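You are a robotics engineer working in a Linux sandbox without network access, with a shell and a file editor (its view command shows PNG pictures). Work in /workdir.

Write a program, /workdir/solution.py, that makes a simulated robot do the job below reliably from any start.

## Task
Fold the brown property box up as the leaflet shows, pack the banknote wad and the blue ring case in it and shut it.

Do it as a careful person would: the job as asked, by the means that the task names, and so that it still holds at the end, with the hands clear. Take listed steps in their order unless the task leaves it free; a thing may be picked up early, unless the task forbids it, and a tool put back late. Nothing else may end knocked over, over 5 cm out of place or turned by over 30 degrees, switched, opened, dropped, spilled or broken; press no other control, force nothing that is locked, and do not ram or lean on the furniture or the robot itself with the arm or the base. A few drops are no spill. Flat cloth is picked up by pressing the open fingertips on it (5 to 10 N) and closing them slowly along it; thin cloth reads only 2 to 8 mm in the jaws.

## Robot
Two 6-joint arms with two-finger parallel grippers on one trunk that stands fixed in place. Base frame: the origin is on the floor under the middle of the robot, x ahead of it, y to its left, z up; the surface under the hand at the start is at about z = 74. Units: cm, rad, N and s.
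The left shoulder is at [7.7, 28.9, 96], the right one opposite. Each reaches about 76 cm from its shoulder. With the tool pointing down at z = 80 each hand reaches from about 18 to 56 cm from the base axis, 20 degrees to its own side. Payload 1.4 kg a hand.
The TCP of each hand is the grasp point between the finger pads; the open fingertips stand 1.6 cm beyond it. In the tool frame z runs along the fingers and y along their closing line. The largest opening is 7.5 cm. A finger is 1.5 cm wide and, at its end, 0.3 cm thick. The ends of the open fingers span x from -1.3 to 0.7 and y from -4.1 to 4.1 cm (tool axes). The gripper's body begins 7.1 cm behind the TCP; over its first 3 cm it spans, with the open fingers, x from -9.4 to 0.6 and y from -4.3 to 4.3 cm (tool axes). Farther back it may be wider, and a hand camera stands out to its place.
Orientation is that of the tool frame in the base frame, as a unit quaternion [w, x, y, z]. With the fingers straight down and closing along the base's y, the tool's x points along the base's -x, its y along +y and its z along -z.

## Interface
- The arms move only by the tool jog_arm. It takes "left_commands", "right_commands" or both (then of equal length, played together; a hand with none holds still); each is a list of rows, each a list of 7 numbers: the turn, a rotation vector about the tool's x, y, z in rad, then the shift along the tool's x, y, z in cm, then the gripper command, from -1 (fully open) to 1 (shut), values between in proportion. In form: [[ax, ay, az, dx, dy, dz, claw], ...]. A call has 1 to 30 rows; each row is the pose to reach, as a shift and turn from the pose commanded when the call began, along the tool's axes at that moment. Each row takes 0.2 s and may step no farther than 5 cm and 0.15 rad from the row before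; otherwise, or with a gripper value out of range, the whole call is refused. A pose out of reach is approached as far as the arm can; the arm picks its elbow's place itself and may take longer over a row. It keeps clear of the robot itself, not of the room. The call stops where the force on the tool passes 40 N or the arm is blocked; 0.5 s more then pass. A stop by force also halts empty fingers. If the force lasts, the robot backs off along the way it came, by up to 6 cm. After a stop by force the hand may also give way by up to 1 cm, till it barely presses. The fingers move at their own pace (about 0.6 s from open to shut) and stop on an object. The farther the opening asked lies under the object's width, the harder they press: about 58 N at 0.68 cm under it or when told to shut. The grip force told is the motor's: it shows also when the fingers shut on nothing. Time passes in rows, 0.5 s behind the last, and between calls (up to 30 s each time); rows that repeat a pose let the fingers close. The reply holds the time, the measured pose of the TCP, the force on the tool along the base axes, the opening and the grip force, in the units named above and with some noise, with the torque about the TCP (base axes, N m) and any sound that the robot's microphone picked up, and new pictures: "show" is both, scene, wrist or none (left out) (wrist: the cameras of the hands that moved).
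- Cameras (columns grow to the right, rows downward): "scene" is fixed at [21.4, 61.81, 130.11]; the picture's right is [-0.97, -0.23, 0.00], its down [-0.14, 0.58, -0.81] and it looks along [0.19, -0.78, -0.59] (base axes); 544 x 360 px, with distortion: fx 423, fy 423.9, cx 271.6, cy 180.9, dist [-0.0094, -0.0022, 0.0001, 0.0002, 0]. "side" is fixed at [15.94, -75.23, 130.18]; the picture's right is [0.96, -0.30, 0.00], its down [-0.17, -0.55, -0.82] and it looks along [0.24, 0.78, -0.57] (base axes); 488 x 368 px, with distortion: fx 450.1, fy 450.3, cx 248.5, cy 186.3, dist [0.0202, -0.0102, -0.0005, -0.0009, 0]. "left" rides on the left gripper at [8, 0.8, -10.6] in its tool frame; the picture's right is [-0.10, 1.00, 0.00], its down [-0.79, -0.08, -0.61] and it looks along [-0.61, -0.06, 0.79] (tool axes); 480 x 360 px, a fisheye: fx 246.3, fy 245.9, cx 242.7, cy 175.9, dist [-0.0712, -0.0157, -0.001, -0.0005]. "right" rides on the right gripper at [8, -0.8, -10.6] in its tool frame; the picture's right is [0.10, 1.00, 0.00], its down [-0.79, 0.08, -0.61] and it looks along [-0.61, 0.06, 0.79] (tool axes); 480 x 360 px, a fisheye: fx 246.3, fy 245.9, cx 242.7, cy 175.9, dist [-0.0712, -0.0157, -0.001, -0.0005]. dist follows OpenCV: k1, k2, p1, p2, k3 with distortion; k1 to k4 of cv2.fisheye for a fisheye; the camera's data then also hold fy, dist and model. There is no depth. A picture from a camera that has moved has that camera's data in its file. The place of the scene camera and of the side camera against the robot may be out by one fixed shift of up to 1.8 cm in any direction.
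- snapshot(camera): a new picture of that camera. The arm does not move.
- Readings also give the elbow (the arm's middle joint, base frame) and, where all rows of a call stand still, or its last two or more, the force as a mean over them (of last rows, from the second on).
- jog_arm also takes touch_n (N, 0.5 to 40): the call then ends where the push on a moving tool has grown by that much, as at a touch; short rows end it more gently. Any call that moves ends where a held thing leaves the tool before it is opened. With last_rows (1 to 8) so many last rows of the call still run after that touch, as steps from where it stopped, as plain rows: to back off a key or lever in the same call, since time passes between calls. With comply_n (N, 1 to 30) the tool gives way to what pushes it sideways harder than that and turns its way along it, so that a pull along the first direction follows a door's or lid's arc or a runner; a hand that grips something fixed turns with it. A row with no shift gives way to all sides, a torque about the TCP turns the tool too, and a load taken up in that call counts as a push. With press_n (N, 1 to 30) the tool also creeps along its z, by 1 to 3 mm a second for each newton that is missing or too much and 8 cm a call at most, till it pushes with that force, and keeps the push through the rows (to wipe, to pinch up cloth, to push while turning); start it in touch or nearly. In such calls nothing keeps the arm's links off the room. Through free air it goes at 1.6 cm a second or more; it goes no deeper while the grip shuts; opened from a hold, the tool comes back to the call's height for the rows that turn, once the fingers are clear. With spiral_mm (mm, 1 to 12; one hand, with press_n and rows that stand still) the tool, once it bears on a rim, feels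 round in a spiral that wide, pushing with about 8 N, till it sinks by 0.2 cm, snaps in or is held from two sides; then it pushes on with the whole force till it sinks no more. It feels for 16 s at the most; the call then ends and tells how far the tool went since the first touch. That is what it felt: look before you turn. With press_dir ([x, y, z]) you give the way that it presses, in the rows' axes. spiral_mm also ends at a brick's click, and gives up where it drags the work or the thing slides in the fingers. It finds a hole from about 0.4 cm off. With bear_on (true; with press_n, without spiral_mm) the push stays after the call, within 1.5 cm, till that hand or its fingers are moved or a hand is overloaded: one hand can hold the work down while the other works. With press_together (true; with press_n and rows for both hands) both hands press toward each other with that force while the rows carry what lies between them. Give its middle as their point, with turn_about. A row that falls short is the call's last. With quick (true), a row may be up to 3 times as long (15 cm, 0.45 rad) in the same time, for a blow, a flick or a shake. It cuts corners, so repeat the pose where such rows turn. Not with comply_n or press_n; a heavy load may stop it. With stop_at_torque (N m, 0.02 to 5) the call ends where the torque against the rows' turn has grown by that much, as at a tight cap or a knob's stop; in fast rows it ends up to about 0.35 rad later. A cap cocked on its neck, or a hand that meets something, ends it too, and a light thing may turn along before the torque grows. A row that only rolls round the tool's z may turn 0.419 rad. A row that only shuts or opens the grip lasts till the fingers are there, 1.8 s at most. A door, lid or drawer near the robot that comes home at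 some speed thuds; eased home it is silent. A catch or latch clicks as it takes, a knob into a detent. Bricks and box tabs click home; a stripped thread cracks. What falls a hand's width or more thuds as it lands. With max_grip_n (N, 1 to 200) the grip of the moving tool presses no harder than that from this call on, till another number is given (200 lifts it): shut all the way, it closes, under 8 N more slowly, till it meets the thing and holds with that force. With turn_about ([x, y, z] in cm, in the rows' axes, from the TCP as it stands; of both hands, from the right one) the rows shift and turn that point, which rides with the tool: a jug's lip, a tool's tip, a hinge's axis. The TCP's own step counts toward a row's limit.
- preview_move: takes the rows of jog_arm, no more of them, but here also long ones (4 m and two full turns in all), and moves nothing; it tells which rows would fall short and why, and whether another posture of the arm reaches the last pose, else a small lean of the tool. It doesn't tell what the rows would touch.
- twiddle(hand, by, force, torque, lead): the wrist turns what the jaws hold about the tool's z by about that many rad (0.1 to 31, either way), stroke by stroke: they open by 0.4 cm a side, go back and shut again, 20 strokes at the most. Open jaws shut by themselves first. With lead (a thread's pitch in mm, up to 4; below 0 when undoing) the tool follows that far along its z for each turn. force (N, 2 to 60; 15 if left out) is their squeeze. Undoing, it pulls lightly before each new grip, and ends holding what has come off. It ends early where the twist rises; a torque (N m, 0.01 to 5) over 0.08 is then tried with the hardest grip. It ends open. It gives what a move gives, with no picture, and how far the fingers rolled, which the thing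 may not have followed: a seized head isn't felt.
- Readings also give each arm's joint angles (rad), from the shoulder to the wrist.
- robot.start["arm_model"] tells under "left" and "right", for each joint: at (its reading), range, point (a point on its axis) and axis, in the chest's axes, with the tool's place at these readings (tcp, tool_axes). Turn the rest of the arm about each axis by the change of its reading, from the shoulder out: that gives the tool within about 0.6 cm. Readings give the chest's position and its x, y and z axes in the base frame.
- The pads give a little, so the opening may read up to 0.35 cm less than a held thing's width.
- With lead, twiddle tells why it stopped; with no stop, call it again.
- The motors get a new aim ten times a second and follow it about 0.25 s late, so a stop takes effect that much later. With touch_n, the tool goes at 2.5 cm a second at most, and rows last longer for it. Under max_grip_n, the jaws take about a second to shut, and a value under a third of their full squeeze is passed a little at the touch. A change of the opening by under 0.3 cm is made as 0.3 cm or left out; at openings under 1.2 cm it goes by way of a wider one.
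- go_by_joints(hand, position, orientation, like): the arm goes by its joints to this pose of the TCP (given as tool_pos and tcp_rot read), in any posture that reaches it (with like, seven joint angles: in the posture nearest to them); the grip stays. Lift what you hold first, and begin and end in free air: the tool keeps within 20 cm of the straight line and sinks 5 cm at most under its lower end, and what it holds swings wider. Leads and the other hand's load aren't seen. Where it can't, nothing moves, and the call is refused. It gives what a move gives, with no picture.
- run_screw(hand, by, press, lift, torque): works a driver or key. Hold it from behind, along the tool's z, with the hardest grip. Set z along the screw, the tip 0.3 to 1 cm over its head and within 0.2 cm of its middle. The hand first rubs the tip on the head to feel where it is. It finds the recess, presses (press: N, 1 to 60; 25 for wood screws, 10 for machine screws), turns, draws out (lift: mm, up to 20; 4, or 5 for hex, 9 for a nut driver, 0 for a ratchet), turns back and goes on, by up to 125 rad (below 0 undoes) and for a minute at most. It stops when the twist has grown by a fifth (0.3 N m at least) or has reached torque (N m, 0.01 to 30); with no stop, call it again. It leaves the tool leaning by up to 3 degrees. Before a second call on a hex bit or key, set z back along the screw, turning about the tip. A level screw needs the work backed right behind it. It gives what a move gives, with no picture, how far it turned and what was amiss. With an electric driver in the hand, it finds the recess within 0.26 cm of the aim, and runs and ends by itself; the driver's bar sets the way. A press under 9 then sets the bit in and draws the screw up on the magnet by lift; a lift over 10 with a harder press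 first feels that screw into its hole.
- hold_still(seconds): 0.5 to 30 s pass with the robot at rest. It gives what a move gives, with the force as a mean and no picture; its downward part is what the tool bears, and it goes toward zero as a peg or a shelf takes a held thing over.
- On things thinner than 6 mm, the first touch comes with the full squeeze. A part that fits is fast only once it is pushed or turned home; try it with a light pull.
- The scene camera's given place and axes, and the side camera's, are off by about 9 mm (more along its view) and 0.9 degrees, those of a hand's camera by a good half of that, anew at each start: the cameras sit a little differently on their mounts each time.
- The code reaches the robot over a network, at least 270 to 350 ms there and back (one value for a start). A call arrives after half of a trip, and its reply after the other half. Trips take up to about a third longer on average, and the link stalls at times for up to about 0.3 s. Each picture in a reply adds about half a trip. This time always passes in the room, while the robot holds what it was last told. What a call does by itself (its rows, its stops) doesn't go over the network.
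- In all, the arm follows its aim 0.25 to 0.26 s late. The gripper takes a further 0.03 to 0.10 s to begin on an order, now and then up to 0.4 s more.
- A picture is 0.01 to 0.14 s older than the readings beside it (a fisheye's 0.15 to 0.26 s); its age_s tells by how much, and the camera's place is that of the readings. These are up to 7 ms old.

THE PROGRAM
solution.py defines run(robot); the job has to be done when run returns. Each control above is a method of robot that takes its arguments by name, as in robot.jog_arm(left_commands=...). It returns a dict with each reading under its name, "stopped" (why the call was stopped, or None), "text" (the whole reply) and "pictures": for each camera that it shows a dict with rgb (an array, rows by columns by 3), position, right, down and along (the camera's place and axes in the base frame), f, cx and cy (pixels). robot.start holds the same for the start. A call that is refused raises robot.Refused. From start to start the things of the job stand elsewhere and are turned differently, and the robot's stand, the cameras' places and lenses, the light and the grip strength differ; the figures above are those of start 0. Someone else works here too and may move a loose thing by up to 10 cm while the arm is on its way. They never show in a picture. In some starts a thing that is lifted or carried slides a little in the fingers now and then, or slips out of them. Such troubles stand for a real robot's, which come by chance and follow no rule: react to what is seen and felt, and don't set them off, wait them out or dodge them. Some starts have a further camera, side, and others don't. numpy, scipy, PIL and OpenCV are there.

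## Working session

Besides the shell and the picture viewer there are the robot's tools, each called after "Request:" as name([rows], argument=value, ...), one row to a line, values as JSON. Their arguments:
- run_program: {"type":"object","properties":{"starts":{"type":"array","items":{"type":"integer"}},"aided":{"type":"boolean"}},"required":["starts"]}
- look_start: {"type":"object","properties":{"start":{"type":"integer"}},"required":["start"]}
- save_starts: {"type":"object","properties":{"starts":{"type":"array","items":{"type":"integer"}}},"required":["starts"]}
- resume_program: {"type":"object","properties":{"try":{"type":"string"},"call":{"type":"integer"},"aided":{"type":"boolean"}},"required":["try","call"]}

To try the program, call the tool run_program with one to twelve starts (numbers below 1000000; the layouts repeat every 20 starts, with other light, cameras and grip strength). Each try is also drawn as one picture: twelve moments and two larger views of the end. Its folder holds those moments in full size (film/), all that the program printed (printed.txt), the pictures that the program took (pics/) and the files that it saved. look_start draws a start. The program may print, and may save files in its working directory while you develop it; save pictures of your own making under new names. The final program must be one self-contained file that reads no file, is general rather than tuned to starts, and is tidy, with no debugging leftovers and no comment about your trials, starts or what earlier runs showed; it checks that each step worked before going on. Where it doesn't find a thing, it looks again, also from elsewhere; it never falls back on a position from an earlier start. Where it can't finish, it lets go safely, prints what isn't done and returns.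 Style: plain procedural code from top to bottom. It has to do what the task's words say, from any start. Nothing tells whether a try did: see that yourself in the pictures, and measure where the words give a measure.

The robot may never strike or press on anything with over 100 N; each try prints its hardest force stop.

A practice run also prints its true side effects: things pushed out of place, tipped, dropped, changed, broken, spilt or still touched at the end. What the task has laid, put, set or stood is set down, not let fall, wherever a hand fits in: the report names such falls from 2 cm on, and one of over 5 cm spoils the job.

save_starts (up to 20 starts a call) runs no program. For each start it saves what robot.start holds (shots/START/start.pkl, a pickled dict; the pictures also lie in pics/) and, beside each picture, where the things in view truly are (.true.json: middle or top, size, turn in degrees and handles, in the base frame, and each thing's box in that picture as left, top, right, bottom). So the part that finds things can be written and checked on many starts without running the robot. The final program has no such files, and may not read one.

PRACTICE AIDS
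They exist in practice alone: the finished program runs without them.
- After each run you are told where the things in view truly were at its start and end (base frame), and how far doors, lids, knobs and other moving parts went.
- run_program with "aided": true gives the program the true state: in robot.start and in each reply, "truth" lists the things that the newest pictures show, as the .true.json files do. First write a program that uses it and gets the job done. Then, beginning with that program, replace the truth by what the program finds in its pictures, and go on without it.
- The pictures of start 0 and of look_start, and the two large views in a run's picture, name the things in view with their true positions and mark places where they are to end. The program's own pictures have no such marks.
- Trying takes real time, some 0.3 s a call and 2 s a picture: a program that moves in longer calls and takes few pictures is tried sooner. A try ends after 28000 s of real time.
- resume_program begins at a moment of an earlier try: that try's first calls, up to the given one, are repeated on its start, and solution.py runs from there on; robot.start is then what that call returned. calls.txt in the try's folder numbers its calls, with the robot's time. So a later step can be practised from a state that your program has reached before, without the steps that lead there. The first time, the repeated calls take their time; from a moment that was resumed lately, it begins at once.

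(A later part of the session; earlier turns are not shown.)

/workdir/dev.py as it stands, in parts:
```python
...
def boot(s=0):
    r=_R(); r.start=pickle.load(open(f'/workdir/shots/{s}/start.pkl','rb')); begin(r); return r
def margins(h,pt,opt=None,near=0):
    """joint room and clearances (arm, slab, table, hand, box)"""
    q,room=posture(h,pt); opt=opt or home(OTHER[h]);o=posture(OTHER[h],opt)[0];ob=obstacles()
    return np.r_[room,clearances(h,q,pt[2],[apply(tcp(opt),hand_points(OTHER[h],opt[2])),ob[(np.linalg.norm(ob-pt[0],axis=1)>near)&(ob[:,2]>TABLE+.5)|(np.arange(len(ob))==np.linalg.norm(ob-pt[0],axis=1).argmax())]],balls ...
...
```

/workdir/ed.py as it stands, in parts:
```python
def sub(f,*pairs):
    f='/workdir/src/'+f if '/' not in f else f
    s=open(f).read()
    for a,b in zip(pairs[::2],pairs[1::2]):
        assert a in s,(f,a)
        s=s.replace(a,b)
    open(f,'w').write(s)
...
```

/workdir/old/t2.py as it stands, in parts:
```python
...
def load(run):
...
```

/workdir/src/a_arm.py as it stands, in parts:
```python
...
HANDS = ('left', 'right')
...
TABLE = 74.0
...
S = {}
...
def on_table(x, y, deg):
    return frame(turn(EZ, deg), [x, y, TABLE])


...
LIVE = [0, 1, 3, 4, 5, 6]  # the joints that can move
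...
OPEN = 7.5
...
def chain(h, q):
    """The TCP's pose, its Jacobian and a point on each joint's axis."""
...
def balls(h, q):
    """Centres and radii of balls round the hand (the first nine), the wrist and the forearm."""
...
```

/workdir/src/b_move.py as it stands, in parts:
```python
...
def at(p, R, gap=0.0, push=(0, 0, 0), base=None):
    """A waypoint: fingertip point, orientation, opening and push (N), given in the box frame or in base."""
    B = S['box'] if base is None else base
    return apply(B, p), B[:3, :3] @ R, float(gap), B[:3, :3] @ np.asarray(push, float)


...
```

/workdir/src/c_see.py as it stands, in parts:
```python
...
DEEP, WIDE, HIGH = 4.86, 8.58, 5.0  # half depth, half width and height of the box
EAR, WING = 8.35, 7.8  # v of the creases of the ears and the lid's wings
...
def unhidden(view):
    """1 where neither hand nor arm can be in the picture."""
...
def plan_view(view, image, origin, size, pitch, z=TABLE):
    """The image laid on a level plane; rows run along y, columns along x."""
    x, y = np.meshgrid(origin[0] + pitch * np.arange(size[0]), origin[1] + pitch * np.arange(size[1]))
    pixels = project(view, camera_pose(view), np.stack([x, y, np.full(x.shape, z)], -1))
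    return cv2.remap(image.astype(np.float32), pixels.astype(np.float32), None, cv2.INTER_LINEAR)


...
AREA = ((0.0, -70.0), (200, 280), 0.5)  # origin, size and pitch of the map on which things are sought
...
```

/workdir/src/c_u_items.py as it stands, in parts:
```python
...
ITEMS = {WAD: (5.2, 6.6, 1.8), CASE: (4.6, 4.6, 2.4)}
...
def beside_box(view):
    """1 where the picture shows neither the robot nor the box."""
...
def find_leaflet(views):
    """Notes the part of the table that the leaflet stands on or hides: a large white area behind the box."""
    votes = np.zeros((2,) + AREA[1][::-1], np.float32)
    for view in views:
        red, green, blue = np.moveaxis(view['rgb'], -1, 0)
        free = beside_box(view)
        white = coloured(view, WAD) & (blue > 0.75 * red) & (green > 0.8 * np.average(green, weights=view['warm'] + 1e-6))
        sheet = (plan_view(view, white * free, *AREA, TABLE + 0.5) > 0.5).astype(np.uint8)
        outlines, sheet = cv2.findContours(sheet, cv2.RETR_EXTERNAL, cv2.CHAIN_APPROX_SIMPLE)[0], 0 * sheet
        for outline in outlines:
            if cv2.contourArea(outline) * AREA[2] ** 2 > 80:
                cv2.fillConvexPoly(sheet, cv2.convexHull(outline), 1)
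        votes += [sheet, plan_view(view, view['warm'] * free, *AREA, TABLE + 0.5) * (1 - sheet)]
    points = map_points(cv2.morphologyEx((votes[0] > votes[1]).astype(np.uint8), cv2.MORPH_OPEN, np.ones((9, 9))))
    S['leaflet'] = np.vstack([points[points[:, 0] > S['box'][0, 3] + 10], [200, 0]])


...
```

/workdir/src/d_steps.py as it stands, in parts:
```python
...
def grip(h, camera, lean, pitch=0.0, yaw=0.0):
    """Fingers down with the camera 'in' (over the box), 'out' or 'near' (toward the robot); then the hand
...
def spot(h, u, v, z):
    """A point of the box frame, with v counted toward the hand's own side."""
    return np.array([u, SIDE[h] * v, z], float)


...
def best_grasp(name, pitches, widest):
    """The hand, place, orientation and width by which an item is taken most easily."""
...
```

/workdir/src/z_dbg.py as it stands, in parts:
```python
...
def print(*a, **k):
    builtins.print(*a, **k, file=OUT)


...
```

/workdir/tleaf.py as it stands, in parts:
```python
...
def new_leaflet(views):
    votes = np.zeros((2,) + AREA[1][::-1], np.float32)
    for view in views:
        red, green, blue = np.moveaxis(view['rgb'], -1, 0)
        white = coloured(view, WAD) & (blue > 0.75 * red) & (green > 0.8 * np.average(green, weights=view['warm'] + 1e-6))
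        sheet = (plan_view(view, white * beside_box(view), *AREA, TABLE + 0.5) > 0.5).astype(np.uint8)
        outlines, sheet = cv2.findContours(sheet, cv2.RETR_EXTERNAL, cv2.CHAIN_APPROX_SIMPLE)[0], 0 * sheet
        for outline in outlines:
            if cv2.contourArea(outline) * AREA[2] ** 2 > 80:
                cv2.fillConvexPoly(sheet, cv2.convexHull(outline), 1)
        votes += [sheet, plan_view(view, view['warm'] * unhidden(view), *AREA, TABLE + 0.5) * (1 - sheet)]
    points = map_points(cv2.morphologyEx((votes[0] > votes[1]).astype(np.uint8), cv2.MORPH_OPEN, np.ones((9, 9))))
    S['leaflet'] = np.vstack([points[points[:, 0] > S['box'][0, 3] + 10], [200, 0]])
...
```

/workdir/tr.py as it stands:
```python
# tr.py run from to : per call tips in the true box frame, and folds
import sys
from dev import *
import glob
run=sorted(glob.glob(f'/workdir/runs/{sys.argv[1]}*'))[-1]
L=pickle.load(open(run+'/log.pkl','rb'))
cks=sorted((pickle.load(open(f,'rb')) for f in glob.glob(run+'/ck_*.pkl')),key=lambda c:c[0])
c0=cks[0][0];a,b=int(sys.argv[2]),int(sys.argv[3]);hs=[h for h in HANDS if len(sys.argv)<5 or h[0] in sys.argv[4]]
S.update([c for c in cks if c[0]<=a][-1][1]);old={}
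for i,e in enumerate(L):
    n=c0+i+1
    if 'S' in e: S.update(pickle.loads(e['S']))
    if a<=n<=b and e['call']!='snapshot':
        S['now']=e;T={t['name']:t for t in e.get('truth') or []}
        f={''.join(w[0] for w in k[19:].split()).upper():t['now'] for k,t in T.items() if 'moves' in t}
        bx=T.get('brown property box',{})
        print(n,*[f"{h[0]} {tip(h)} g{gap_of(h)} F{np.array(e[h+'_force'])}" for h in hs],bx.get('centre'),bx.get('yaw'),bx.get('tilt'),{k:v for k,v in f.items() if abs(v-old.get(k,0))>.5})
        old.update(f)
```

View /workdir/m.png

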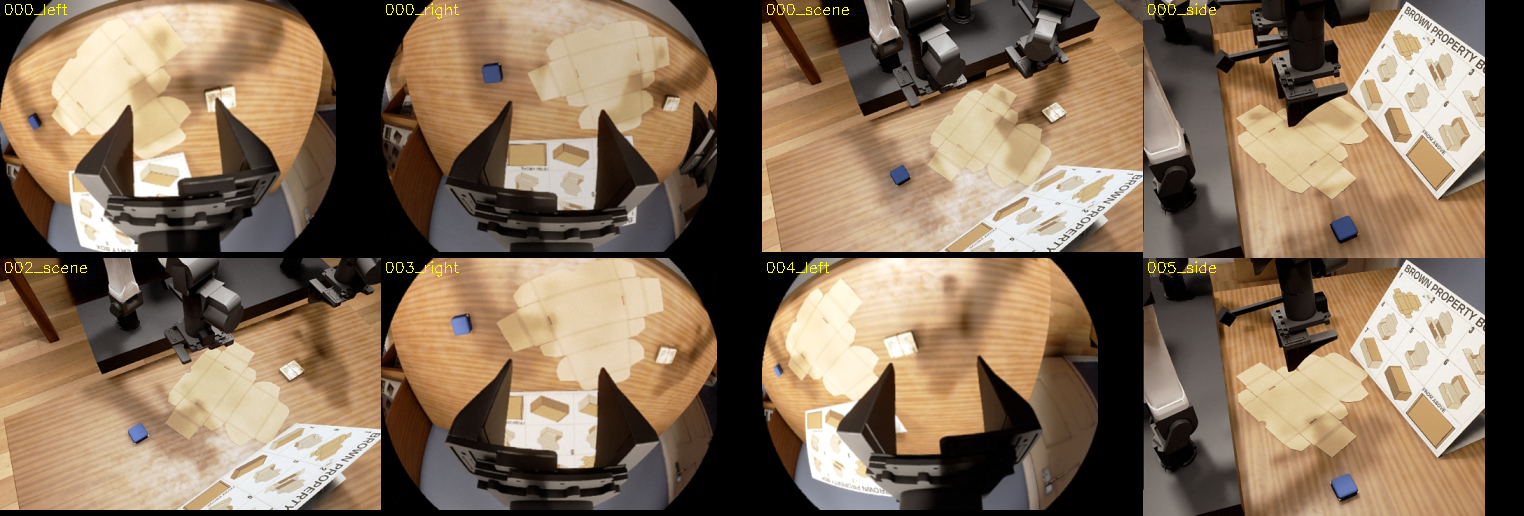

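```bash
cd /workdir && export OMP_NUM_THREADS=1 OPENBLAS_NUM_THREADS=1 && time python3 tleaf.py 'cache/find_08*' 'shots/*'
```

```text
0 d_081_start400.pkl  | [32.  6.] [36.  0.] | [32.  6.] [36.  0.]
0 shots/0             | [32.  6.] [36.  0.] | [32.  6.] [36.  0.]
0 shots/40            | [32.5  6. ] [36.  0.] | [32.5  6. ] [36.  0.]
1 shots/1             | [36.  0.] [36.  0.] | [36.  0.] [36.  0.]
1 shots/41            | [36.  0.] [36.  0.] | [36.  0.] [36.  0.]
2 d_083_start502.pkl  | [36.  0.] [36.  0.] | [36.  0.] [36.  0.]
2 shots/2             | [36.  0.] [36.  0.] | [36.  0.] [36.  0.]
2 shots/42            | [36.  0.] [36.  0.] | [36.  0.] [36.  0.]
3 d_081_start403.pkl  | [30.5  6. ] [34.5  0. ] | [30.5  6. ] [34.5  0. ]
3 d_083_start503.pkl  | [30.  6.] [34.  0.] | [30.  6.] [34.  0.]
3 shots/3             | [30.5  6. ] [34.5  0. ] | [30.5  6. ] [34.5  0. ]
3 shots/43            | [31.  6.] [35.5  0. ] | [31.  6.] [35.5  0. ]
4 shots/4             | [36.  0.] [36.  0.] | [36.  0.] [36.  0.]
4 shots/44            | [36.  0.] [36.  0.] | [36.  0.] [36.  0.]
5 d_081_start405.pkl  | [29.  6.] [32.5  6. ] | [29.  6.] [32.5  6. ]
5 d_083_start505.pkl  | [29.  6.] [32.5  6. ] | [29.  6.] [32.5  6. ]
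5 shots/45            | [29.5  6. ] [33.  6.] | [29.5  6. ] [33.  6.]
5 shots/5             | [29.5  6. ] [33.5  6. ] | [29.5  6. ] [33.5  6. ]
6 _081_start1006.pkl  | [34.5  0. ] [36.  0.] | [34.5  0. ] [36.  0.]
6 shots/46            | [35.  0.] [36.  0.] | [35.  0.] [36.  0.]
6 shots/6             | [35.  0.] [36.  0.] | [35.  0.] [36.  0.]
7 d_083_start507.pkl  | [39.94  0.  ] [39.94  0.  ] | [39.94  0.  ] [39.94  0.  ]
7 shots/47            | [40.  0.] [40.  0.] | [40.  0.] [40.  0.]
7 shots/7             | [40.  0.] [40.  0.] | [40.  0.] [40.  0.]
8 shots/48            | [39.12  0.  ] [39.12  0.  ] | [39.12  0.  ] [39.12  0.  ]
8 shots/8             | [39.27  0.  ] [39.27  0.  ] | [39.27  0.  ] [39.27  0.  ]
9 d_081_start409.pkl  | [36.  0.] [36.  0.] | [36.  0.] [36.  0.]
9 shots/49            | [36.  0.] [36.  0.] | [36.  0.] [36.  0.]
9 shots/9             | [36.  0.] [36.  0.] | [36.  0.] [36.  0.]
10 d_083_start510.pkl  | [36.  0.] [36.  0.] | [36.  0.] [36.  0.]
10 shots/10            | [36.  0.] [36.  0.] | [36.  0.] [36.  0.]
10 shots/50            | [36.  0.] [36.  0.] | [36.  0.] [36.  0.]
11 d_083_start511.pkl  | [33.  6.] [36.  0.] | [33.  6.] [36.  0.]
11 shots/11            | [33.5  0. ] [36.  0.] | [33.5  0. ] [36.  0.]
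11 shots/51            | [33.5  0. ] [36.  0.] | [33.5  0. ] [36.  0.]
12 d_081_start412.pkl  | [31.  6.] [35.  0.] | [31.  6.] [35.  0.]
12 shots/12            | [31.  6.] [34.5  0. ] | [31.  6.] [34.5  0. ]
12 shots/52            | [30.5  6. ] [35.  0.] | [30.5  6. ] [35.  0.]
13 d_081_start413.pkl  | [33.  6.] [36.  0.] | [33.  6.] [36.  0.]
13 shots/13            | [32.5  6. ] [36.  0.] | [32.5  6. ] [36.  0.]
13 shots/53            | [32.5  6. ] [36.  0.] | [32.5  6. ] [36.  0.]
14 shots/14            | [31.  6.] [36.  0.] | [31.  6.] [36.  0.]
14 shots/54            | [30.5  6. ] [36.  0.] | [30.5  6. ] [36.  0.]
15 _081_start1015.pkl  | [27.  6.] [34.5  0. ] | [27.  6.] [34.5  0. ]
15 d_081_start415.pkl  | [28.  6.] [35.5  0. ] | [28.  6.] [35.5  0. ]
15 d_081_start435.pkl  | [28.  6.] [35.5  0. ] | [28.  6.] [35.5  0. ]
15 d_083_start515.pkl  | [28.  6.] [28.  6.] | [28.  6.] [35.5  0. ]
15 d_083_start535.pkl  | [27.  6.] [34.5  0. ] | [27.  6.] [34.5  0. ]
15 shots/15            | [27.5  6. ] [35.  0.] | [27.5  6. ] [35.  0.]
15 shots/55            | [28.  6.] [35.5  0. ] | [28.  6.] [35.5  0. ]
16 d_081_start416.pkl  | [40.  0.] [40.  0.] | [40.  0.] [40.  0.]
16 shots/16            | [40.  0.] [40.  0.] | [40.  0.] [40.  0.]
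16 shots/56            | [40.  0.] [40.  0.] | [40.  0.] [40.  0.]
17 shots/17            | [36.  0.] [36.  0.] | [36.  0.] [36.  0.]
17 shots/57            | [36.  0.] [36.  0.] | [36.  0.] [36.  0.]
18 shots/18            | [30.5  6. ] [36.  0.] | [30.5  6. ] [36.  0.]
18 shots/58            | [30.5  6. ] [36.  0.] | [30.5  6. ] [36.  0.]
19 d_081_start419.pkl  | [34.  0.] [36.  0.] | [34.  0.] [36.  0.]
19 shots/19            | [35.  0.] [36.  0.] | [35.  0.] [36.  0.]
19 shots/59            | [34.  0.] [36.  0.] | [34.  0.] [36.  0.]
real	0m43.698s
user	1m22.623s
sys	0m2.308s
```

View /workdir/m.png

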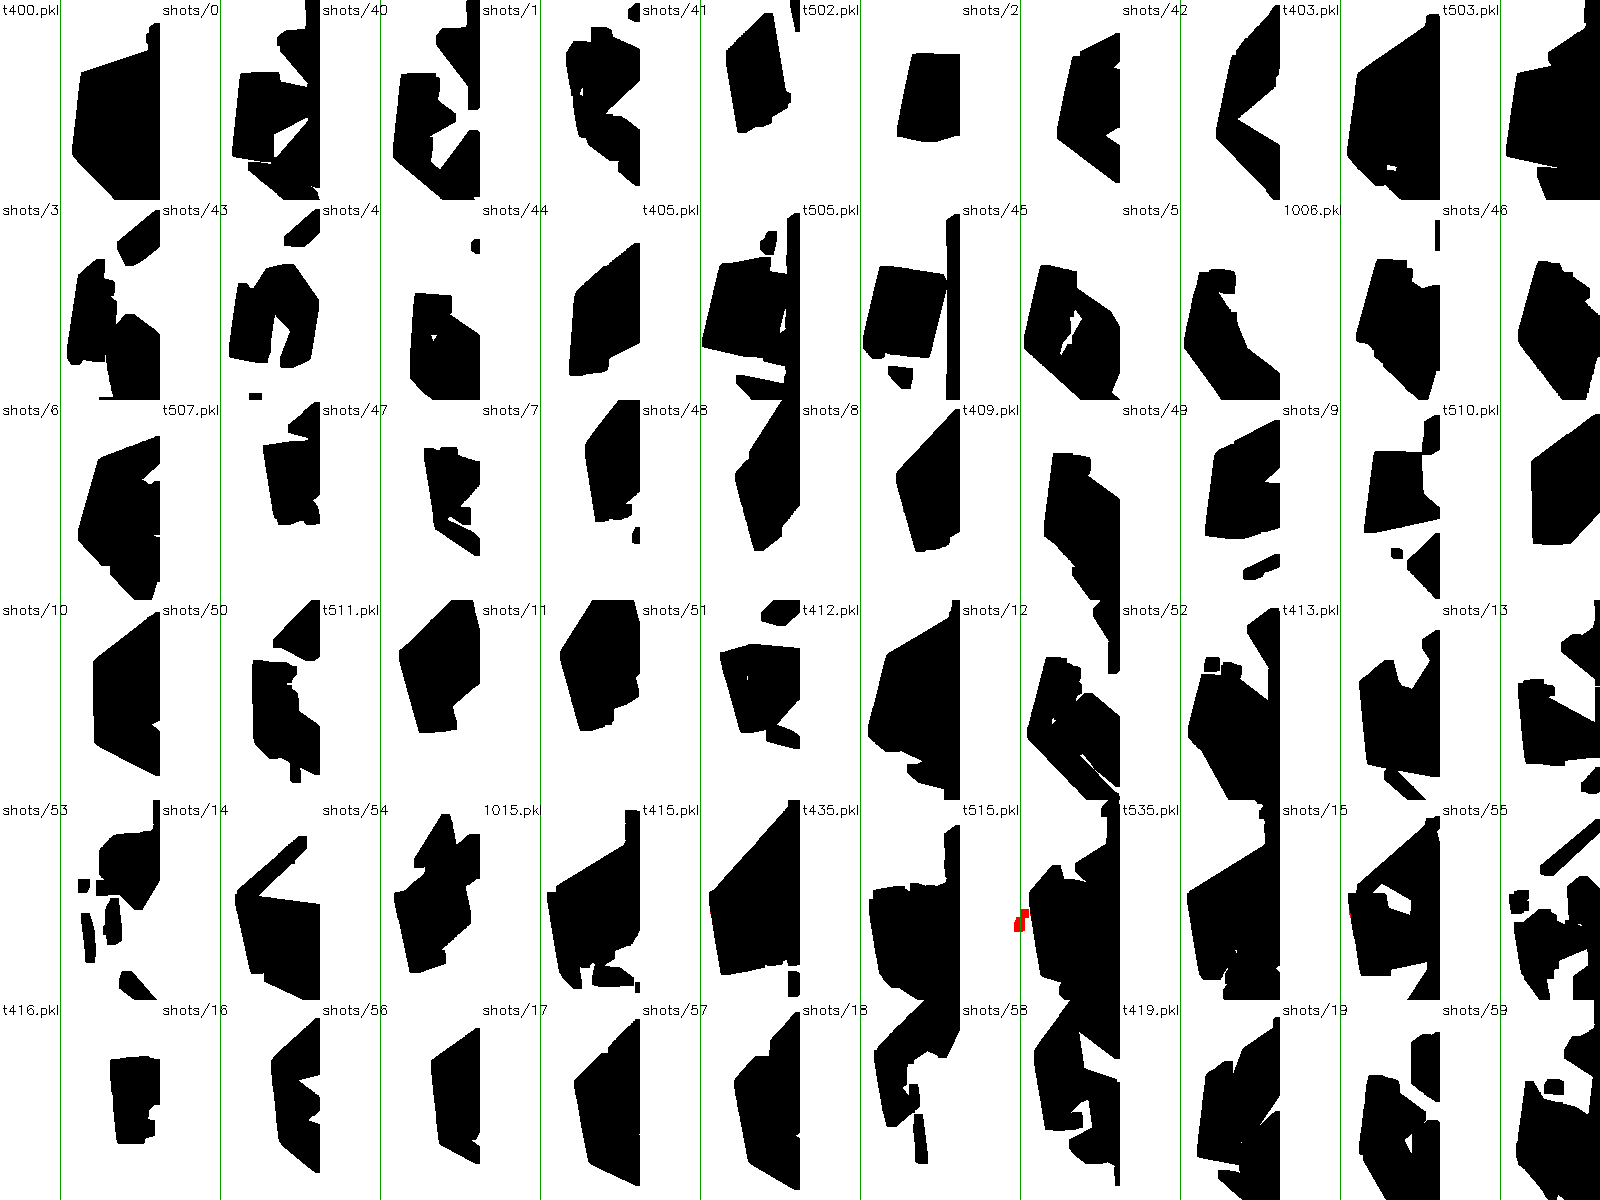

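```bash
cd /workdir && export OMP_NUM_THREADS=1 OPENBLAS_NUM_THREADS=1 && cat ed.py && cat > _e.py <<'E'
from ed import *
sub('c_u_items',"""        free = beside_box(view)
        white =""","""        white =""")
sub('c_u_items',"plan_view(view, white * free,","plan_view(view, white * beside_box(view),")
sub('c_u_items',"plan_view(view, view['warm'] * free, *AREA, TABLE + 0.5) * (1 - sheet)","plan_view(view, view['warm'] * unhidden(view), *AREA, TABLE + 0.5) * (1 - sheet)")
E
cat > _t.py <<'E'
from dev import *
import glob
for n in range(20):
    T={t['name']:t for g in glob.glob(f'shots/{n}/pics/*.true.json') for t in (lambda j:j if isinstance(j,list) else j['things'])(json.load(open(g)))}
    print(n,[(k[:4],np.round(t['centre'][:2]).tolist()) for k,t in T.items() if k in('banknote wad','blue ring case','brown property box')])
E
python3 _t.py; python3 tr.py 083_start505 33 46 l | cut -c1-200
```

```text
def sub(f,*pairs):
    f='/workdir/src/'+f if '/' not in f else f
    s=open(f).read()
    for a,b in zip(pairs[::2],pairs[1::2]):
        assert a in s,(f,a)
        s=s.replace(a,b)
    open(f,'w').write(s)
def func(f,text):
    """replace (or append) top-level functions"""
    import re
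    f='/workdir/src/'+f if '/' not in f else f
    s=open(f).read()
    for blk in re.split(r'\n(?=def )','\n'+text.strip())[1:]:
        name=re.match(r'def (\w+)',blk)[1]
        m=re.search(r'^def '+name+r'\(.*?(?=^[^\s)]|\Z)',s,re.S|re.M)
        s=s[:m.start()]+blk.rstrip()+'\n\n\n'+s[m.end():] if m else s.rstrip()+'\n\n\n'+blk.rstrip()+'\n\n\n'
    open(f,'w').write(s)
def cut(f,name):
    import re
    f='/workdir/src/'+f;s=open(f).read()
    m=re.search(r'^def '+name+r'\(.*?(?=^[^\s)]|\Z)',s,re.S|re.M)
    open(f,'w').write(s[:m.start()]+s[m.end():]);return m[0].rstrip()+'\n\n\n'
def before(f,name,text):
    sub(f,f'\ndef {name}(','\n'+text.strip()+f'\n\n\ndef {name}(')
def move(f,name,ahead,g=None): before(g or f,ahead,cut(f,name))
0 [('brow', [30.0, -4.0]), ('bank', [39.0, 22.0]), ('blue', [37.0, -38.0])]
1 [('brow', [38.0, 2.0]), ('bank', [44.0, 24.0]), ('blue', [49.0, -31.0])]
2 [('brow', [42.0, -11.0]), ('bank', [58.0, 13.0]), ('blue', [56.0, -44.0])]
3 [('brow', [27.0, -19.0]), ('bank', [37.0, 18.0]), ('blue', [40.0, -42.0])]
4 [('brow', [37.0, -12.0]), ('bank', [48.0, 13.0]), ('blue', [45.0, -44.0])]
5 [('brow', [26.0, 2.0]), ('bank', [34.0, 27.0]), ('blue', [41.0, -33.0])]
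6 [('brow', [32.0, -1.0]), ('bank', [46.0, 31.0]), ('blue', [45.0, -26.0])]
7 [('brow', [49.0, 10.0]), ('bank', [54.0, 35.0]), ('blue', [57.0, -24.0])]
8 [('brow', [48.0, -10.0]), ('bank', [49.0, 22.0]), ('blue', [55.0, -31.0])]
9 [('brow', [38.0, 14.0]), ('bank', [44.0, 34.0]), ('blue', [50.0, -19.0])]
10 [('brow', [41.0, -8.0]), ('bank', [51.0, 21.0]), ('blue', [50.0, -38.0])]
11 [('brow', [38.0, -10.0]), ('bank', [53.0, 23.0]), ('blue', [46.0, -34.0])]
12 [('brow', [27.0, 13.0]), ('bank', [36.0, 36.0]), ('blue', [40.0, -24.0])]
13 [('brow', [31.0, -2.0]), ('bank', [45.0, 28.0]), ('blue', [44.0, -29.0])]
14 [('brow', [35.0, -15.0]), ('bank', [48.0, 12.0]), ('blue', [44.0, -45.0])]
15 [('brow', [32.0, -13.0]), ('bank', [38.0, 12.0]), ('blue', [37.0, -40.0])]
16 [('brow', [50.0, -9.0]), ('bank', [58.0, 24.0]), ('blue', [59.0, -32.0])]
17 [('brow', [42.0, -18.0]), ('bank', [53.0, 17.0]), ('blue', [55.0, -44.0])]
18 [('brow', [33.0, -3.0]), ('bank', [47.0, 33.0]), ('blue', [42.0, -27.0])]
19 [('brow', [34.0, 9.0]), ('bank', [47.0, 34.0]), ('blue', [40.0, -29.0])]
37 l [18.39 22.16 15.18] g7.51 F[ 4.9 -2.5  2.4] [26.4, 2.1, 74.1] -51.0 0 {}
38 l [18.44 22.17 15.16] g7.51 F[ 1.9 -1.4  1.7] [26.4, 2.1, 74.1] -51.0 0 {}
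39 l [20.8  20.59 14.98] g7.51 F[-4.9  0.8 -1.8] [26.4, 2.1, 74.1] -51.0 0 {}
40 l [20.84 20.55 14.97] g7.51 F[-1.7  1.3  0.2] [26.4, 2.1, 74.1] -51.0 0 {}
41 l [20.84 20.55 14.97] g7.51 F[-1.4  1.  -0.1] [26.4, 2.1, 74.1] -51.0 0 {}
42 l [18.76 24.7  13.43] g7.51 F[ 1.9 -0.4  1. ] [26.4, 2.1, 74.1] -51.0 0 {}
43 l [18.76 24.7  13.43] g7.51 F[2.7 0.5 1.2] [26.4, 2.1, 74.1] -51.0 0 {}
44 l [18.76 24.7  13.43] g7.51 F[1.6 0.3 1.7] [26.4, 2.1, 74.1] -51.0 0 {}
45 l [18.76 24.7  13.43] g7.51 F[ 2.4 -0.3  0.4] [26.4, 2.1, 74.1] -51.0 0 {}
46 l [20.64 20.57 14.96] g7.51 F[-2.7  0.1 -2.1] [26.4, 2.1, 74.1] -51.0 0 {}
```

```bash
cd /workdir && export OMP_NUM_THREADS=1 OPENBLAS_NUM_THREADS=1 && sed -i "s/'c_u_items'/'c_u_items.py'/" _e.py && python3 _e.py && cat > _t.py <<'E'
from dev import *
import dev
boot(5);S['box']=on_table(36,0,0);S['leaflet']=np.array([[200,0.]])
h='left'
print(S['arm'][h]['point'][0])
def lookpose(x,y,K):
    dx,dy,_=[x,y,0]-S['arm'][h]['point'][0]
    back,pitch=(np.interp(np.hypot(dx,dy),K[0],e) for e in K[1:])
    return at([-back,0,12],grip(h,'near',0,pitch),OPEN,base=on_table(x,y,np.degrees(np.arctan2(dy,dx))))
xs=list(range(22,36,2))+[40,50,60,64,68,70]
for K in (([51,65],(5,12),(25,55)),([17,29,51,65],(-2,5,5,12),(0,25,25,55)),([17,31,51,65],(-4,5,5,12),(0,25,25,55))):
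    print(K);print('   ',''.join(f'{x:10}' for x in xs))
    for y in (2,10,20,30,40,50,55):
        print(f'{y:3}',''.join((lambda m:f'{m[0]:5.1f}/{m[2]:4.1f}')(margins(h,lookpose(x,y,K))) for x in xs))
print('grasp: number of yaws (of 12) that fail')
for name in ITEMS:
  for y in (2,10,20,30,40,50,55):
    s=f'{y:3}'
    for x in xs:
        bad=0
        for yaw in range(0,180,15):
            S['items']={name:np.array([x,y,yaw])}
            try: best_grasp(name,(0,15,33,45),7)
            except Failed: bad+=1
        s+=f'{bad:4}'
    print(s)
E
time python3 _t.py
```

```text
[ 6.   29.99 91.9 ]
([51, 65], (5, 12), (25, 55))
            22        24        26        28        30        32        34        40        50        60        64        68        70
  2   0.6/ 2.4  0.7/ 3.8  0.7/ 5.4  0.7/ 7.0  0.8/ 7.2  0.8/ 7.6  0.9/ 8.3  1.1/11.3  1.0/17.6  1.2/19.8  1.1/21.4  1.2/24.7  1.3/25.6
 10   0.4/ 1.9  0.5/ 3.2  0.5/ 4.7  0.5/ 6.4  0.6/ 7.0  0.6/ 7.1  0.7/ 7.4  0.9/10.0  1.0/17.4  1.3/20.7  1.2/21.9  1.1/23.6  1.2/25.3
 20   0.3/ 1.4  0.3/ 2.2  0.4/ 3.7  0.4/ 5.5  0.4/ 7.0  0.5/ 7.0  0.5/ 7.0  0.7/ 8.8  1.0/16.1  1.2/21.7  1.2/22.4  1.1/23.7  1.1/24.6
 30   0.3/ 1.4  0.3/ 1.8  0.3/ 3.2  0.3/ 5.0  0.4/ 6.9  0.4/ 7.0  0.5/ 7.0  0.7/ 8.2  1.1/15.6  1.1/22.0  1.2/22.6  1.1/23.7  1.1/24.5
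 40   0.3/ 1.4  0.3/ 2.2  0.4/ 3.7  0.4/ 5.5  0.4/ 7.0  0.5/ 7.0  0.5/ 7.0  0.7/ 8.5  1.0/15.8  1.2/21.4  1.2/22.1  1.1/23.4  1.1/24.3
 50   0.4/ 1.9  0.5/ 3.2  0.5/ 4.7  0.5/ 6.4  0.6/ 7.0  0.6/ 7.0  0.7/ 7.2  0.9/ 9.5  1.0/16.7  1.3/20.1  1.2/21.3  1.1/23.1  1.2/25.0
 55   0.5/ 2.2  0.6/ 3.6  0.6/ 5.2  0.7/ 6.9  0.7/ 7.0  0.8/ 7.1  0.8/ 7.5  1.0/10.1  1.0/17.3  1.2/19.4  1.1/20.9  1.2/23.7  1.3/25.6
([17, 29, 51, 65], (-2, 5, 5, 12), (0, 25, 25, 55))
            22        24        26        28        30        32        34        40        50        60        64        68        70
  2   0.6/ 2.4  0.7/ 3.8  0.7/ 5.4  0.7/ 7.0  0.8/ 7.2  0.8/ 7.6  0.9/ 8.3  1.1/11.3  1.0/17.6  1.2/19.8  1.1/21.4  1.2/24.7  1.3/25.6
 10   0.6/ 2.9  0.6/ 4.0  0.5/ 5.0  0.5/ 6.4  0.6/ 7.0  0.6/ 7.1  0.7/ 7.4  0.9/10.0  1.0/17.4  1.3/20.7  1.2/21.9  1.1/23.6  1.2/25.3
 20   0.7/ 5.7  0.7/ 6.6  0.7/ 7.5  0.6/ 8.3  0.6/ 8.4  0.6/ 7.6  0.5/ 7.0  0.7/ 8.8  1.0/16.1  1.2/21.7  1.2/22.4  1.1/23.7  1.1/24.6
 30   0.6/ 7.0  0.7/ 8.2  0.7/ 8.9  0.7/ 9.5  0.6/ 9.3  0.6/ 8.4  0.5/ 7.5  0.7/ 8.2  1.1/15.6  1.1/22.0  1.2/22.6  1.1/23.7  1.1/24.5
 40   0.7/ 5.7  0.7/ 6.6  0.7/ 7.5  0.6/ 8.3  0.6/ 8.4  0.6/ 7.6  0.5/ 7.0  0.7/ 8.5  1.0/15.8  1.2/21.4  1.2/22.1  1.1/23.4  1.1/24.3
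 50   0.6/ 2.9  0.6/ 4.0  0.5/ 5.0  0.5/ 6.4  0.6/ 7.0  0.6/ 7.0  0.7/ 7.2  0.9/ 9.5  1.0/16.7  1.3/20.1  1.2/21.3  1.1/23.1  1.2/25.0
 55   0.5/ 2.2  0.6/ 3.6  0.6/ 5.2  0.7/ 6.9  0.7/ 7.0  0.8/ 7.1  0.8/ 7.5  1.0/10.1  1.0/17.3  1.2/19.4  1.1/20.9  1.2/23.7  1.3/25.6
([17, 31, 51, 65], (-4, 5, 5, 12), (0, 25, 25, 55))
            22        24        26        28        30        32        34        40        50        60        64        68        70
  2   0.6/ 2.4  0.7/ 3.8  0.7/ 5.4  0.7/ 7.0  0.8/ 7.2  0.8/ 7.6  0.9/ 8.3  1.1/11.3  1.0/17.6  1.2/19.8  1.1/21.4  1.2/24.7  1.3/25.6
 10   0.7/ 3.8  0.7/ 4.9  0.6/ 6.0  0.6/ 7.1  0.6/ 7.0  0.6/ 7.1  0.7/ 7.4  0.9/10.0  1.0/17.4  1.3/20.7  1.2/21.9  1.1/23.6  1.2/25.3
 20   0.7/ 7.2  0.7/ 8.1  0.7/ 9.0  0.7/ 9.7  0.7/ 9.1  0.6/ 8.4  0.6/ 7.6  0.7/ 8.8  1.0/16.1  1.2/21.7  1.2/22.4  1.1/23.7  1.1/24.6
 30   0.6/ 8.9  0.7/10.1  0.7/10.7  0.8/10.5  0.7/ 9.8  0.7/ 9.1  0.6/ 8.4  0.7/ 8.2  1.1/15.6  1.1/22.0  1.2/22.6  1.1/23.7  1.1/24.5
 40   0.7/ 7.2  0.7/ 8.1  0.7/ 9.0  0.7/ 9.7  0.7/ 9.0  0.6/ 8.3  0.6/ 7.6  0.7/ 8.5  1.0/15.8  1.2/21.4  1.2/22.1  1.1/23.4  1.1/24.3
 50   0.7/ 3.8  0.7/ 4.9  0.6/ 6.0  0.6/ 7.1  0.6/ 7.0  0.6/ 7.0  0.7/ 7.2  0.9/ 9.5  1.0/16.7  1.3/20.1  1.2/21.3  1.1/23.1  1.2/25.0
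 55   0.6/ 2.6  0.6/ 3.6  0.6/ 5.2  0.7/ 6.9  0.7/ 7.0  0.8/ 7.1  0.8/ 7.5  1.0/10.1  1.0/17.3  1.2/19.4  1.1/20.9  1.2/23.7  1.3/25.6
grasp: number of yaws (of 12) that fail
  2   0   0   0   0   0   0   0   0   0   0   0   8  12
 10   0   0   0   0   0   0   0   0   0   0   0   2   6
 20   4   0   0   0   0   0   0   0   0   0   0   0   0
 30   4   0   0   0   0   0   0   0   0   0   0   0   2
 40   4   0   0   0   0   0   0   0   0   0   0   0   0
 50   2   0   0   0   0   0   0   0   0   0   0   2   6
 55   0   0   0   0   0   0   0   0   0   0   0   4  12
  2   0   0   0   0   0   0   0   0   0   0   0   8  12
 10   0   0   0   0   0   0   0   0   0   0   0   2   6
 20   4   0   0   0   0   0   0   0   0   0   0   0   0
 30   4   0   0   0   0   0   0   0   0   0   0   0   2
 40   4   0   0   0   0   0   0   0   0   0   0   0   0
 50   2   0   0   0   0   0   0   0   0   0   0   2   6
 55   0   0   0   0   0   0   0   0   0   0   0   4  12
real	5m4.258s
user	5m2.552s
sys	0m0.048s
```

```bash
cd /workdir && export OMP_NUM_THREADS=1 OPENBLAS_NUM_THREADS=1 && cat > _t.py <<'E'
from dev import *
n,st=pickle.load(open('runs/083_start505/ck_park_b.pkl','rb'));S.update(st)
L=pickle.load(open('runs/083_start505/log.pkl','rb'))
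h='left'
print(S['arm'][h]['point'])
for i in (25,26,36,37,38,42,43,49,56):
    e=L[i-1]
    if h+'_joint angles' not in e: continue
    q=np.array(e[h+'_joint angles'])[LIVE];c,r=balls(h,q);P=chain(h,q)[2]
    seg=np.linspace(P[1],P[2],50)
    print(i,e['call'],c[0],'foot',np.hypot(*(c[0]-P[0])[:2]).round(1),'shoulder',np.linalg.norm(c[0]-P[1]).round(1),'upper',cdist(c[:2],seg).min(1),P[1],P[2])
E
time python3 _t.py; python3 tr.py 083_start507 383 400 r | cut -c1-200; grep -n -E '^\[(38[0-9]|39[0-9])\]' runs/083_start507/out.txt | cut -c1-220
```

```text
[[  5.98  30.    91.9 ]
 [  7.86  29.31  95.99]
 [ 16.    26.32 120.92]
 [ 39.63  17.64 119.37]
 [ 43.41  16.26 112.01]
 [ 39.75  17.64 108.44]]
25 jog_arm [15.15 29.3  94.49] foot 9.2 shoulder 7.3 upper [ 7.35 10.28] [ 7.97 29.78 95.99] [ -2.58  30.94 120.16]
37 jog_arm [13.53 29.9  98.6 ] foot 7.6 shoulder 6.1 upper [ 6.14 10.54] [ 7.98 30.14 95.99] [ -3.9   29.3  119.55]
38 jog_arm [13.53 29.91 98.53] foot 7.5 shoulder 6.1 upper [ 6.11 10.5 ] [ 7.98 30.14 95.99] [ -3.97  29.28 119.51]
42 jog_arm [12.53 34.43 97.32] foot 7.9 shoulder 6.3 upper [6.32 9.58] [ 7.97 30.26 95.99] [ -3.91  28.69 119.51]
43 jog_arm [12.53 34.43 97.32] foot 7.9 shoulder 6.3 upper [6.32 9.58] [ 7.97 30.26 95.99] [ -3.91  28.69 119.51]
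49 jog_arm [12.54 34.48 97.24] foot 7.9 shoulder 6.4 upper [6.35 9.56] [ 7.97 30.26 95.99] [ -3.91  28.71 119.51]
56 jog_arm [12.6  34.51 97.4 ] foot 8.0 shoulder 6.4 upper [6.45 9.68] [ 7.97 30.25 95.99] [ -3.8   28.75 119.57]
383 r [ -0.92 -17.97   1.94] g4.5 F[-0.6 -1.8  1.9] [41.9, -0.8, 74.1] -90.0 0 {'ROW': 89.4, 'RWT': 88.1, 'RIW': 91.1, 'RLW': 1.2, 'FW': 89.2, 'BW': 89.4, 'L': -1.1, 'TF': 0.7, 'LIW': 89.9, 'LFE': 89.
384 r [ -0.92 -17.97   1.94] g4.5 F[-2.4 -1.   1. ] [41.9, -0.8, 74.1] -90.0 0 {'LLW': -0.7}
389 r [ -0.87 -18.15   1.94] g4.5 F[-1.6 -0.7  2.8] [41.9, -0.8, 74.1] -90.0 0 {'RFE': 89.4}
390 r [-0.31 -3.44  6.69] g4.5 F[-3.7 -3.  -0.5] [41.9, -0.8, 74.1] -90.0 0 {}
391 r [ 1.13 -2.51  2.14] g4.5 F[-3.1 -0.1  7.2] [41.9, -0.8, 74.1] -90.0 0 {}
392 r [  4.05 -16.06   6.84] g4.51 F[-5.1 -0.1 18.3] [44.4, -8.3, 74.1] -90.0 0 {'RLW': 0.5, 'ROW': 90.5, 'RFE': 90.1}
393 r [  3.83 -39.24   2.06] g4.51 F[-3.3  2.   1.6] [44.6, -14.0, 82.1] -93.0 70 {'RWT': 97.0, 'L': -0.2, 'ROW': 89.5, 'RIW': 83.5, 'RFE': 89.4}
394 r [  4.69 -39.58   1.81] g4.51 F[ 0.4 -0.1  5.8] [44.6, -14.0, 82.1] -93.0 70 {}
395 r [  4.03 -39.33   1.13] g5.31 F[0.5 1.2 2.6] [44.6, -14.0, 82.1] -93.0 70 {}
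396 r [  3.26 -39.12   4.97] g5.31 F[-0.3  0.3 -3. ] [44.6, -14.0, 82.1] -93.0 70 {}
397 r [  3.22 -39.11   4.94] g5.31 F[ 0.1  0.2 -2.1] [44.6, -14.0, 82.1] -93.0 70 {}
398 r [-12.65 -30.75  15.11] g7.5 F[-1.8 -1.1 -3. ] [44.6, -14.0, 82.1] -93.0 70 {}
399 r [-12.65 -30.75  15.11] g7.5 F[-0.7 -0.6 -3. ] [44.6, -14.0, 82.1] -93.0 70 {}
400 r [-5.46 -9.69 14.3 ] g7.5 F[ 2.4 -0.6  1. ] [44.6, -14.0, 82.1] -93.0 70 {}
166:[380] carry [  3.22 -38.66   1.78] 4.56 (array([  3.44, -38.68,  89.3 ]), 76.5, 0)
167:[380] INJECT slide
168:[383] carry [ -0.87 -18.15   1.94] 4.5 (array([  0.37, -18.28,  90.4 ]), 75.2, 1)
169:[388] see q0.92  err [ 0.04 -0.12  0.23] 
170:[390] carry [-0.35 -3.18  6.68] 4.5 (array([ 0.76, -3.47, 90.4 ]), 80.0, 1)
171:[391] carry [ 1.11 -2.28  2.13] 4.5 (array([ 2.26, -2.46, 90.4 ]), 75.6, 4)
172:[391] down  | r tip [ 1.11 -2.28  2.13] err [1.01 1.02 1.53] gap 4.5
174:[391] set_down:1345 < pack:1405
175:[391] == before recover 
176:[392] carry [  4.09 -15.87   6.84] 4.51 (array([ 2.52, -8.51, 89.75]), 80.4, 4)
177:[393] carry [  3.93 -38.96   2.06] 4.51 (array([  1.99, -25.69,  90.06]), 75.4, 4)
178:[394] carry [  4.79 -39.29   1.81] 4.51 (array([  2.89, -25.99,  90.06]), 75.3, 1)
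179:[394] down box [44.6, -14.0, 82.1] y-3 t70 lid=-0.2 RI=83.5 RT=97 | r tip [  4.79 -39.29   1.81] err [ 1.45 -0.26  1.21] gap 4.51
real	0m0.602s
user	0m0.476s
sys	0m0.070s
```

```bash
cd /workdir && export OMP_NUM_THREADS=1 OPENBLAS_NUM_THREADS=1 && grep -h -E '\] down  ?.*\| r' runs/083_start*/out.txt | cut -c1-120 | grep -v -- '-39\.' ; cat > _t.py <<'E'
from dev import *
n,st=pickle.load(open('runs/083_start515/ck_fold_ear_l_b.pkl','rb'));S.update(st)
for y in (0,6):
  for x in (27,29,30,31,32,33):
    S['box']=on_table(x,y,0);s=''
    for h in HANDS:
        crease=spot(h,DEEP+.2,EAR,2)
        def point(a):
            R = grip(h, 'near', *(np.interp(a, [20, 90, 140], ends) for ends in ((60, 55, 42), (0, 5, 35), (0, 25, 42))))
            return at(crease + 3.3 * spot(h, - np.sin(np.radians(a)), np.cos(np.radians(a)), 0), R)
        s+=str(np.array([margins(h,point(a))[2] for a in (0,40,65,90,115,135,150,168)]).round(1))
    print(x,y,s)
E
python3 _t.py
```

```text
[387] down  | r tip [ 0.46 -2.91  1.41] err [0.36 0.39 0.81] gap 4.55
[381] down  | r tip [ 1.04 -2.7   1.92] err [0.94 0.6  1.32] gap 4.51
[384] down  | r tip [  8.76 -38.84   1.93] err [ 1.3  -0.32  1.33] gap 4.51
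[415] down  | r tip [-0.18 -3.4   0.33] err [-0.28 -0.1  -0.27] gap 4.54
[41] down  | r tip [ 14.82 -47.5    0.7 ] err [0.07 0.01 0.1 ] gap 4.56
[391] down  | r tip [ 1.11 -2.28  2.13] err [1.01 1.02 1.53] gap 4.5
[412] down box [38.4, -0.1, 74.1] y1 t0  | r tip [ 1.21 -2.31  1.96] err [1.11 0.99 1.36] gap 4.5
[446] down  | r tip [ 0.08 -3.24  0.65] err [-0.02  0.06  0.05] gap 4.56
[45] down  | r tip [  8.77 -29.36   0.72] err [ 0.03 -0.06  0.12] gap 4.6
[383] down box [38.6, -0.7, 74.1] y-1 t0  | r tip [ 0.94 -2.48  1.94] err [0.84 0.82 1.34] gap 4.5
[386] down  | r tip [  9.66 -38.5    1.91] err [1.33 0.06 1.31] gap 4.5
[429] down  | r tip [ 0.05 -3.34  0.65] err [-0.05 -0.04  0.05] gap 4.55
[388] down box [38.0, 0.2, 74.1] y-3 t0  | r tip [ 1.1  -2.28  2.17] err [1.   1.02 1.57] gap 4.52
[422] down  | r tip [ 1.03 -2.33  1.95] err [0.93 0.97 1.35] gap 4.52
[425] down  | r tip [ 11.02 -38.52   1.94] err [ 1.03 -0.01  1.34] gap 4.52
[456] down  | r tip [-0.17 -3.25  0.48] err [-0.27  0.05 -0.12] gap 4.56
27 0 [ 4.2  0.4 -1.3 -1.3 -1.3 -1.3 -1.3 -1.3][ 5.2  1.4 -1.2 -1.3 -1.3 -1.3 -1.3 -0.6]
29 0 [ 6.2  2.4 -0.2 -1.3 -1.3 -1.3 -0.8  0.1][ 7.2  3.4  0.8 -0.7 -1.3 -0.6  0.4  1.4]
30 0 [ 7.2  3.4  0.8 -0.8 -1.3 -0.8  0.2  1.2][ 8.2  4.4  1.8  0.3 -0.8  0.4  1.4  2.3]
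31 0 [ 8.2  4.4  1.8  0.2 -0.9  0.2  1.2  2.2][9.2 5.4 2.8 1.3 0.2 1.4 2.3 3.1]
32 0 [9.2 5.4 2.8 1.2 0.1 1.2 2.2 2.9][10.2  6.4  3.8  2.3  1.2  2.4  3.1  3.9]
33 0 [10.2  6.4  3.8  2.2  1.1  2.3  2.9  3.6][11.2  7.4  4.8  3.3  2.2  3.4  4.   4.8]
27 6 [ 4.2  0.4 -1.3 -1.3 -1.3 -1.3 -1.3 -1.3][ 5.2  1.4 -1.1 -1.3 -1.3 -1.3 -1.3 -0.6]
29 6 [ 6.2  2.4 -0.2 -1.3 -1.3 -1.3 -0.7  0.3][ 7.2  3.4  0.9 -0.7 -1.3 -0.6  0.4  1.4]
30 6 [ 7.2  3.4  0.8 -0.7 -1.3 -0.7  0.3  1.3][ 8.2  4.4  1.9  0.3 -0.8  0.4  1.4  2.4]
31 6 [ 8.2  4.4  1.8  0.3 -0.7  0.4  1.4  2.1][9.2 5.4 2.9 1.3 0.2 1.4 2.4 3.2]
32 6 [9.2 5.4 2.8 1.3 0.3 1.4 2.1 2.8][10.2  6.4  3.9  2.3  1.2  2.4  3.2  4. ]
33 6 [10.2  6.4  3.8  2.3  1.3  2.4  2.9  3.6][11.2  7.4  4.9  3.3  2.2  3.4  4.   4.9]
```

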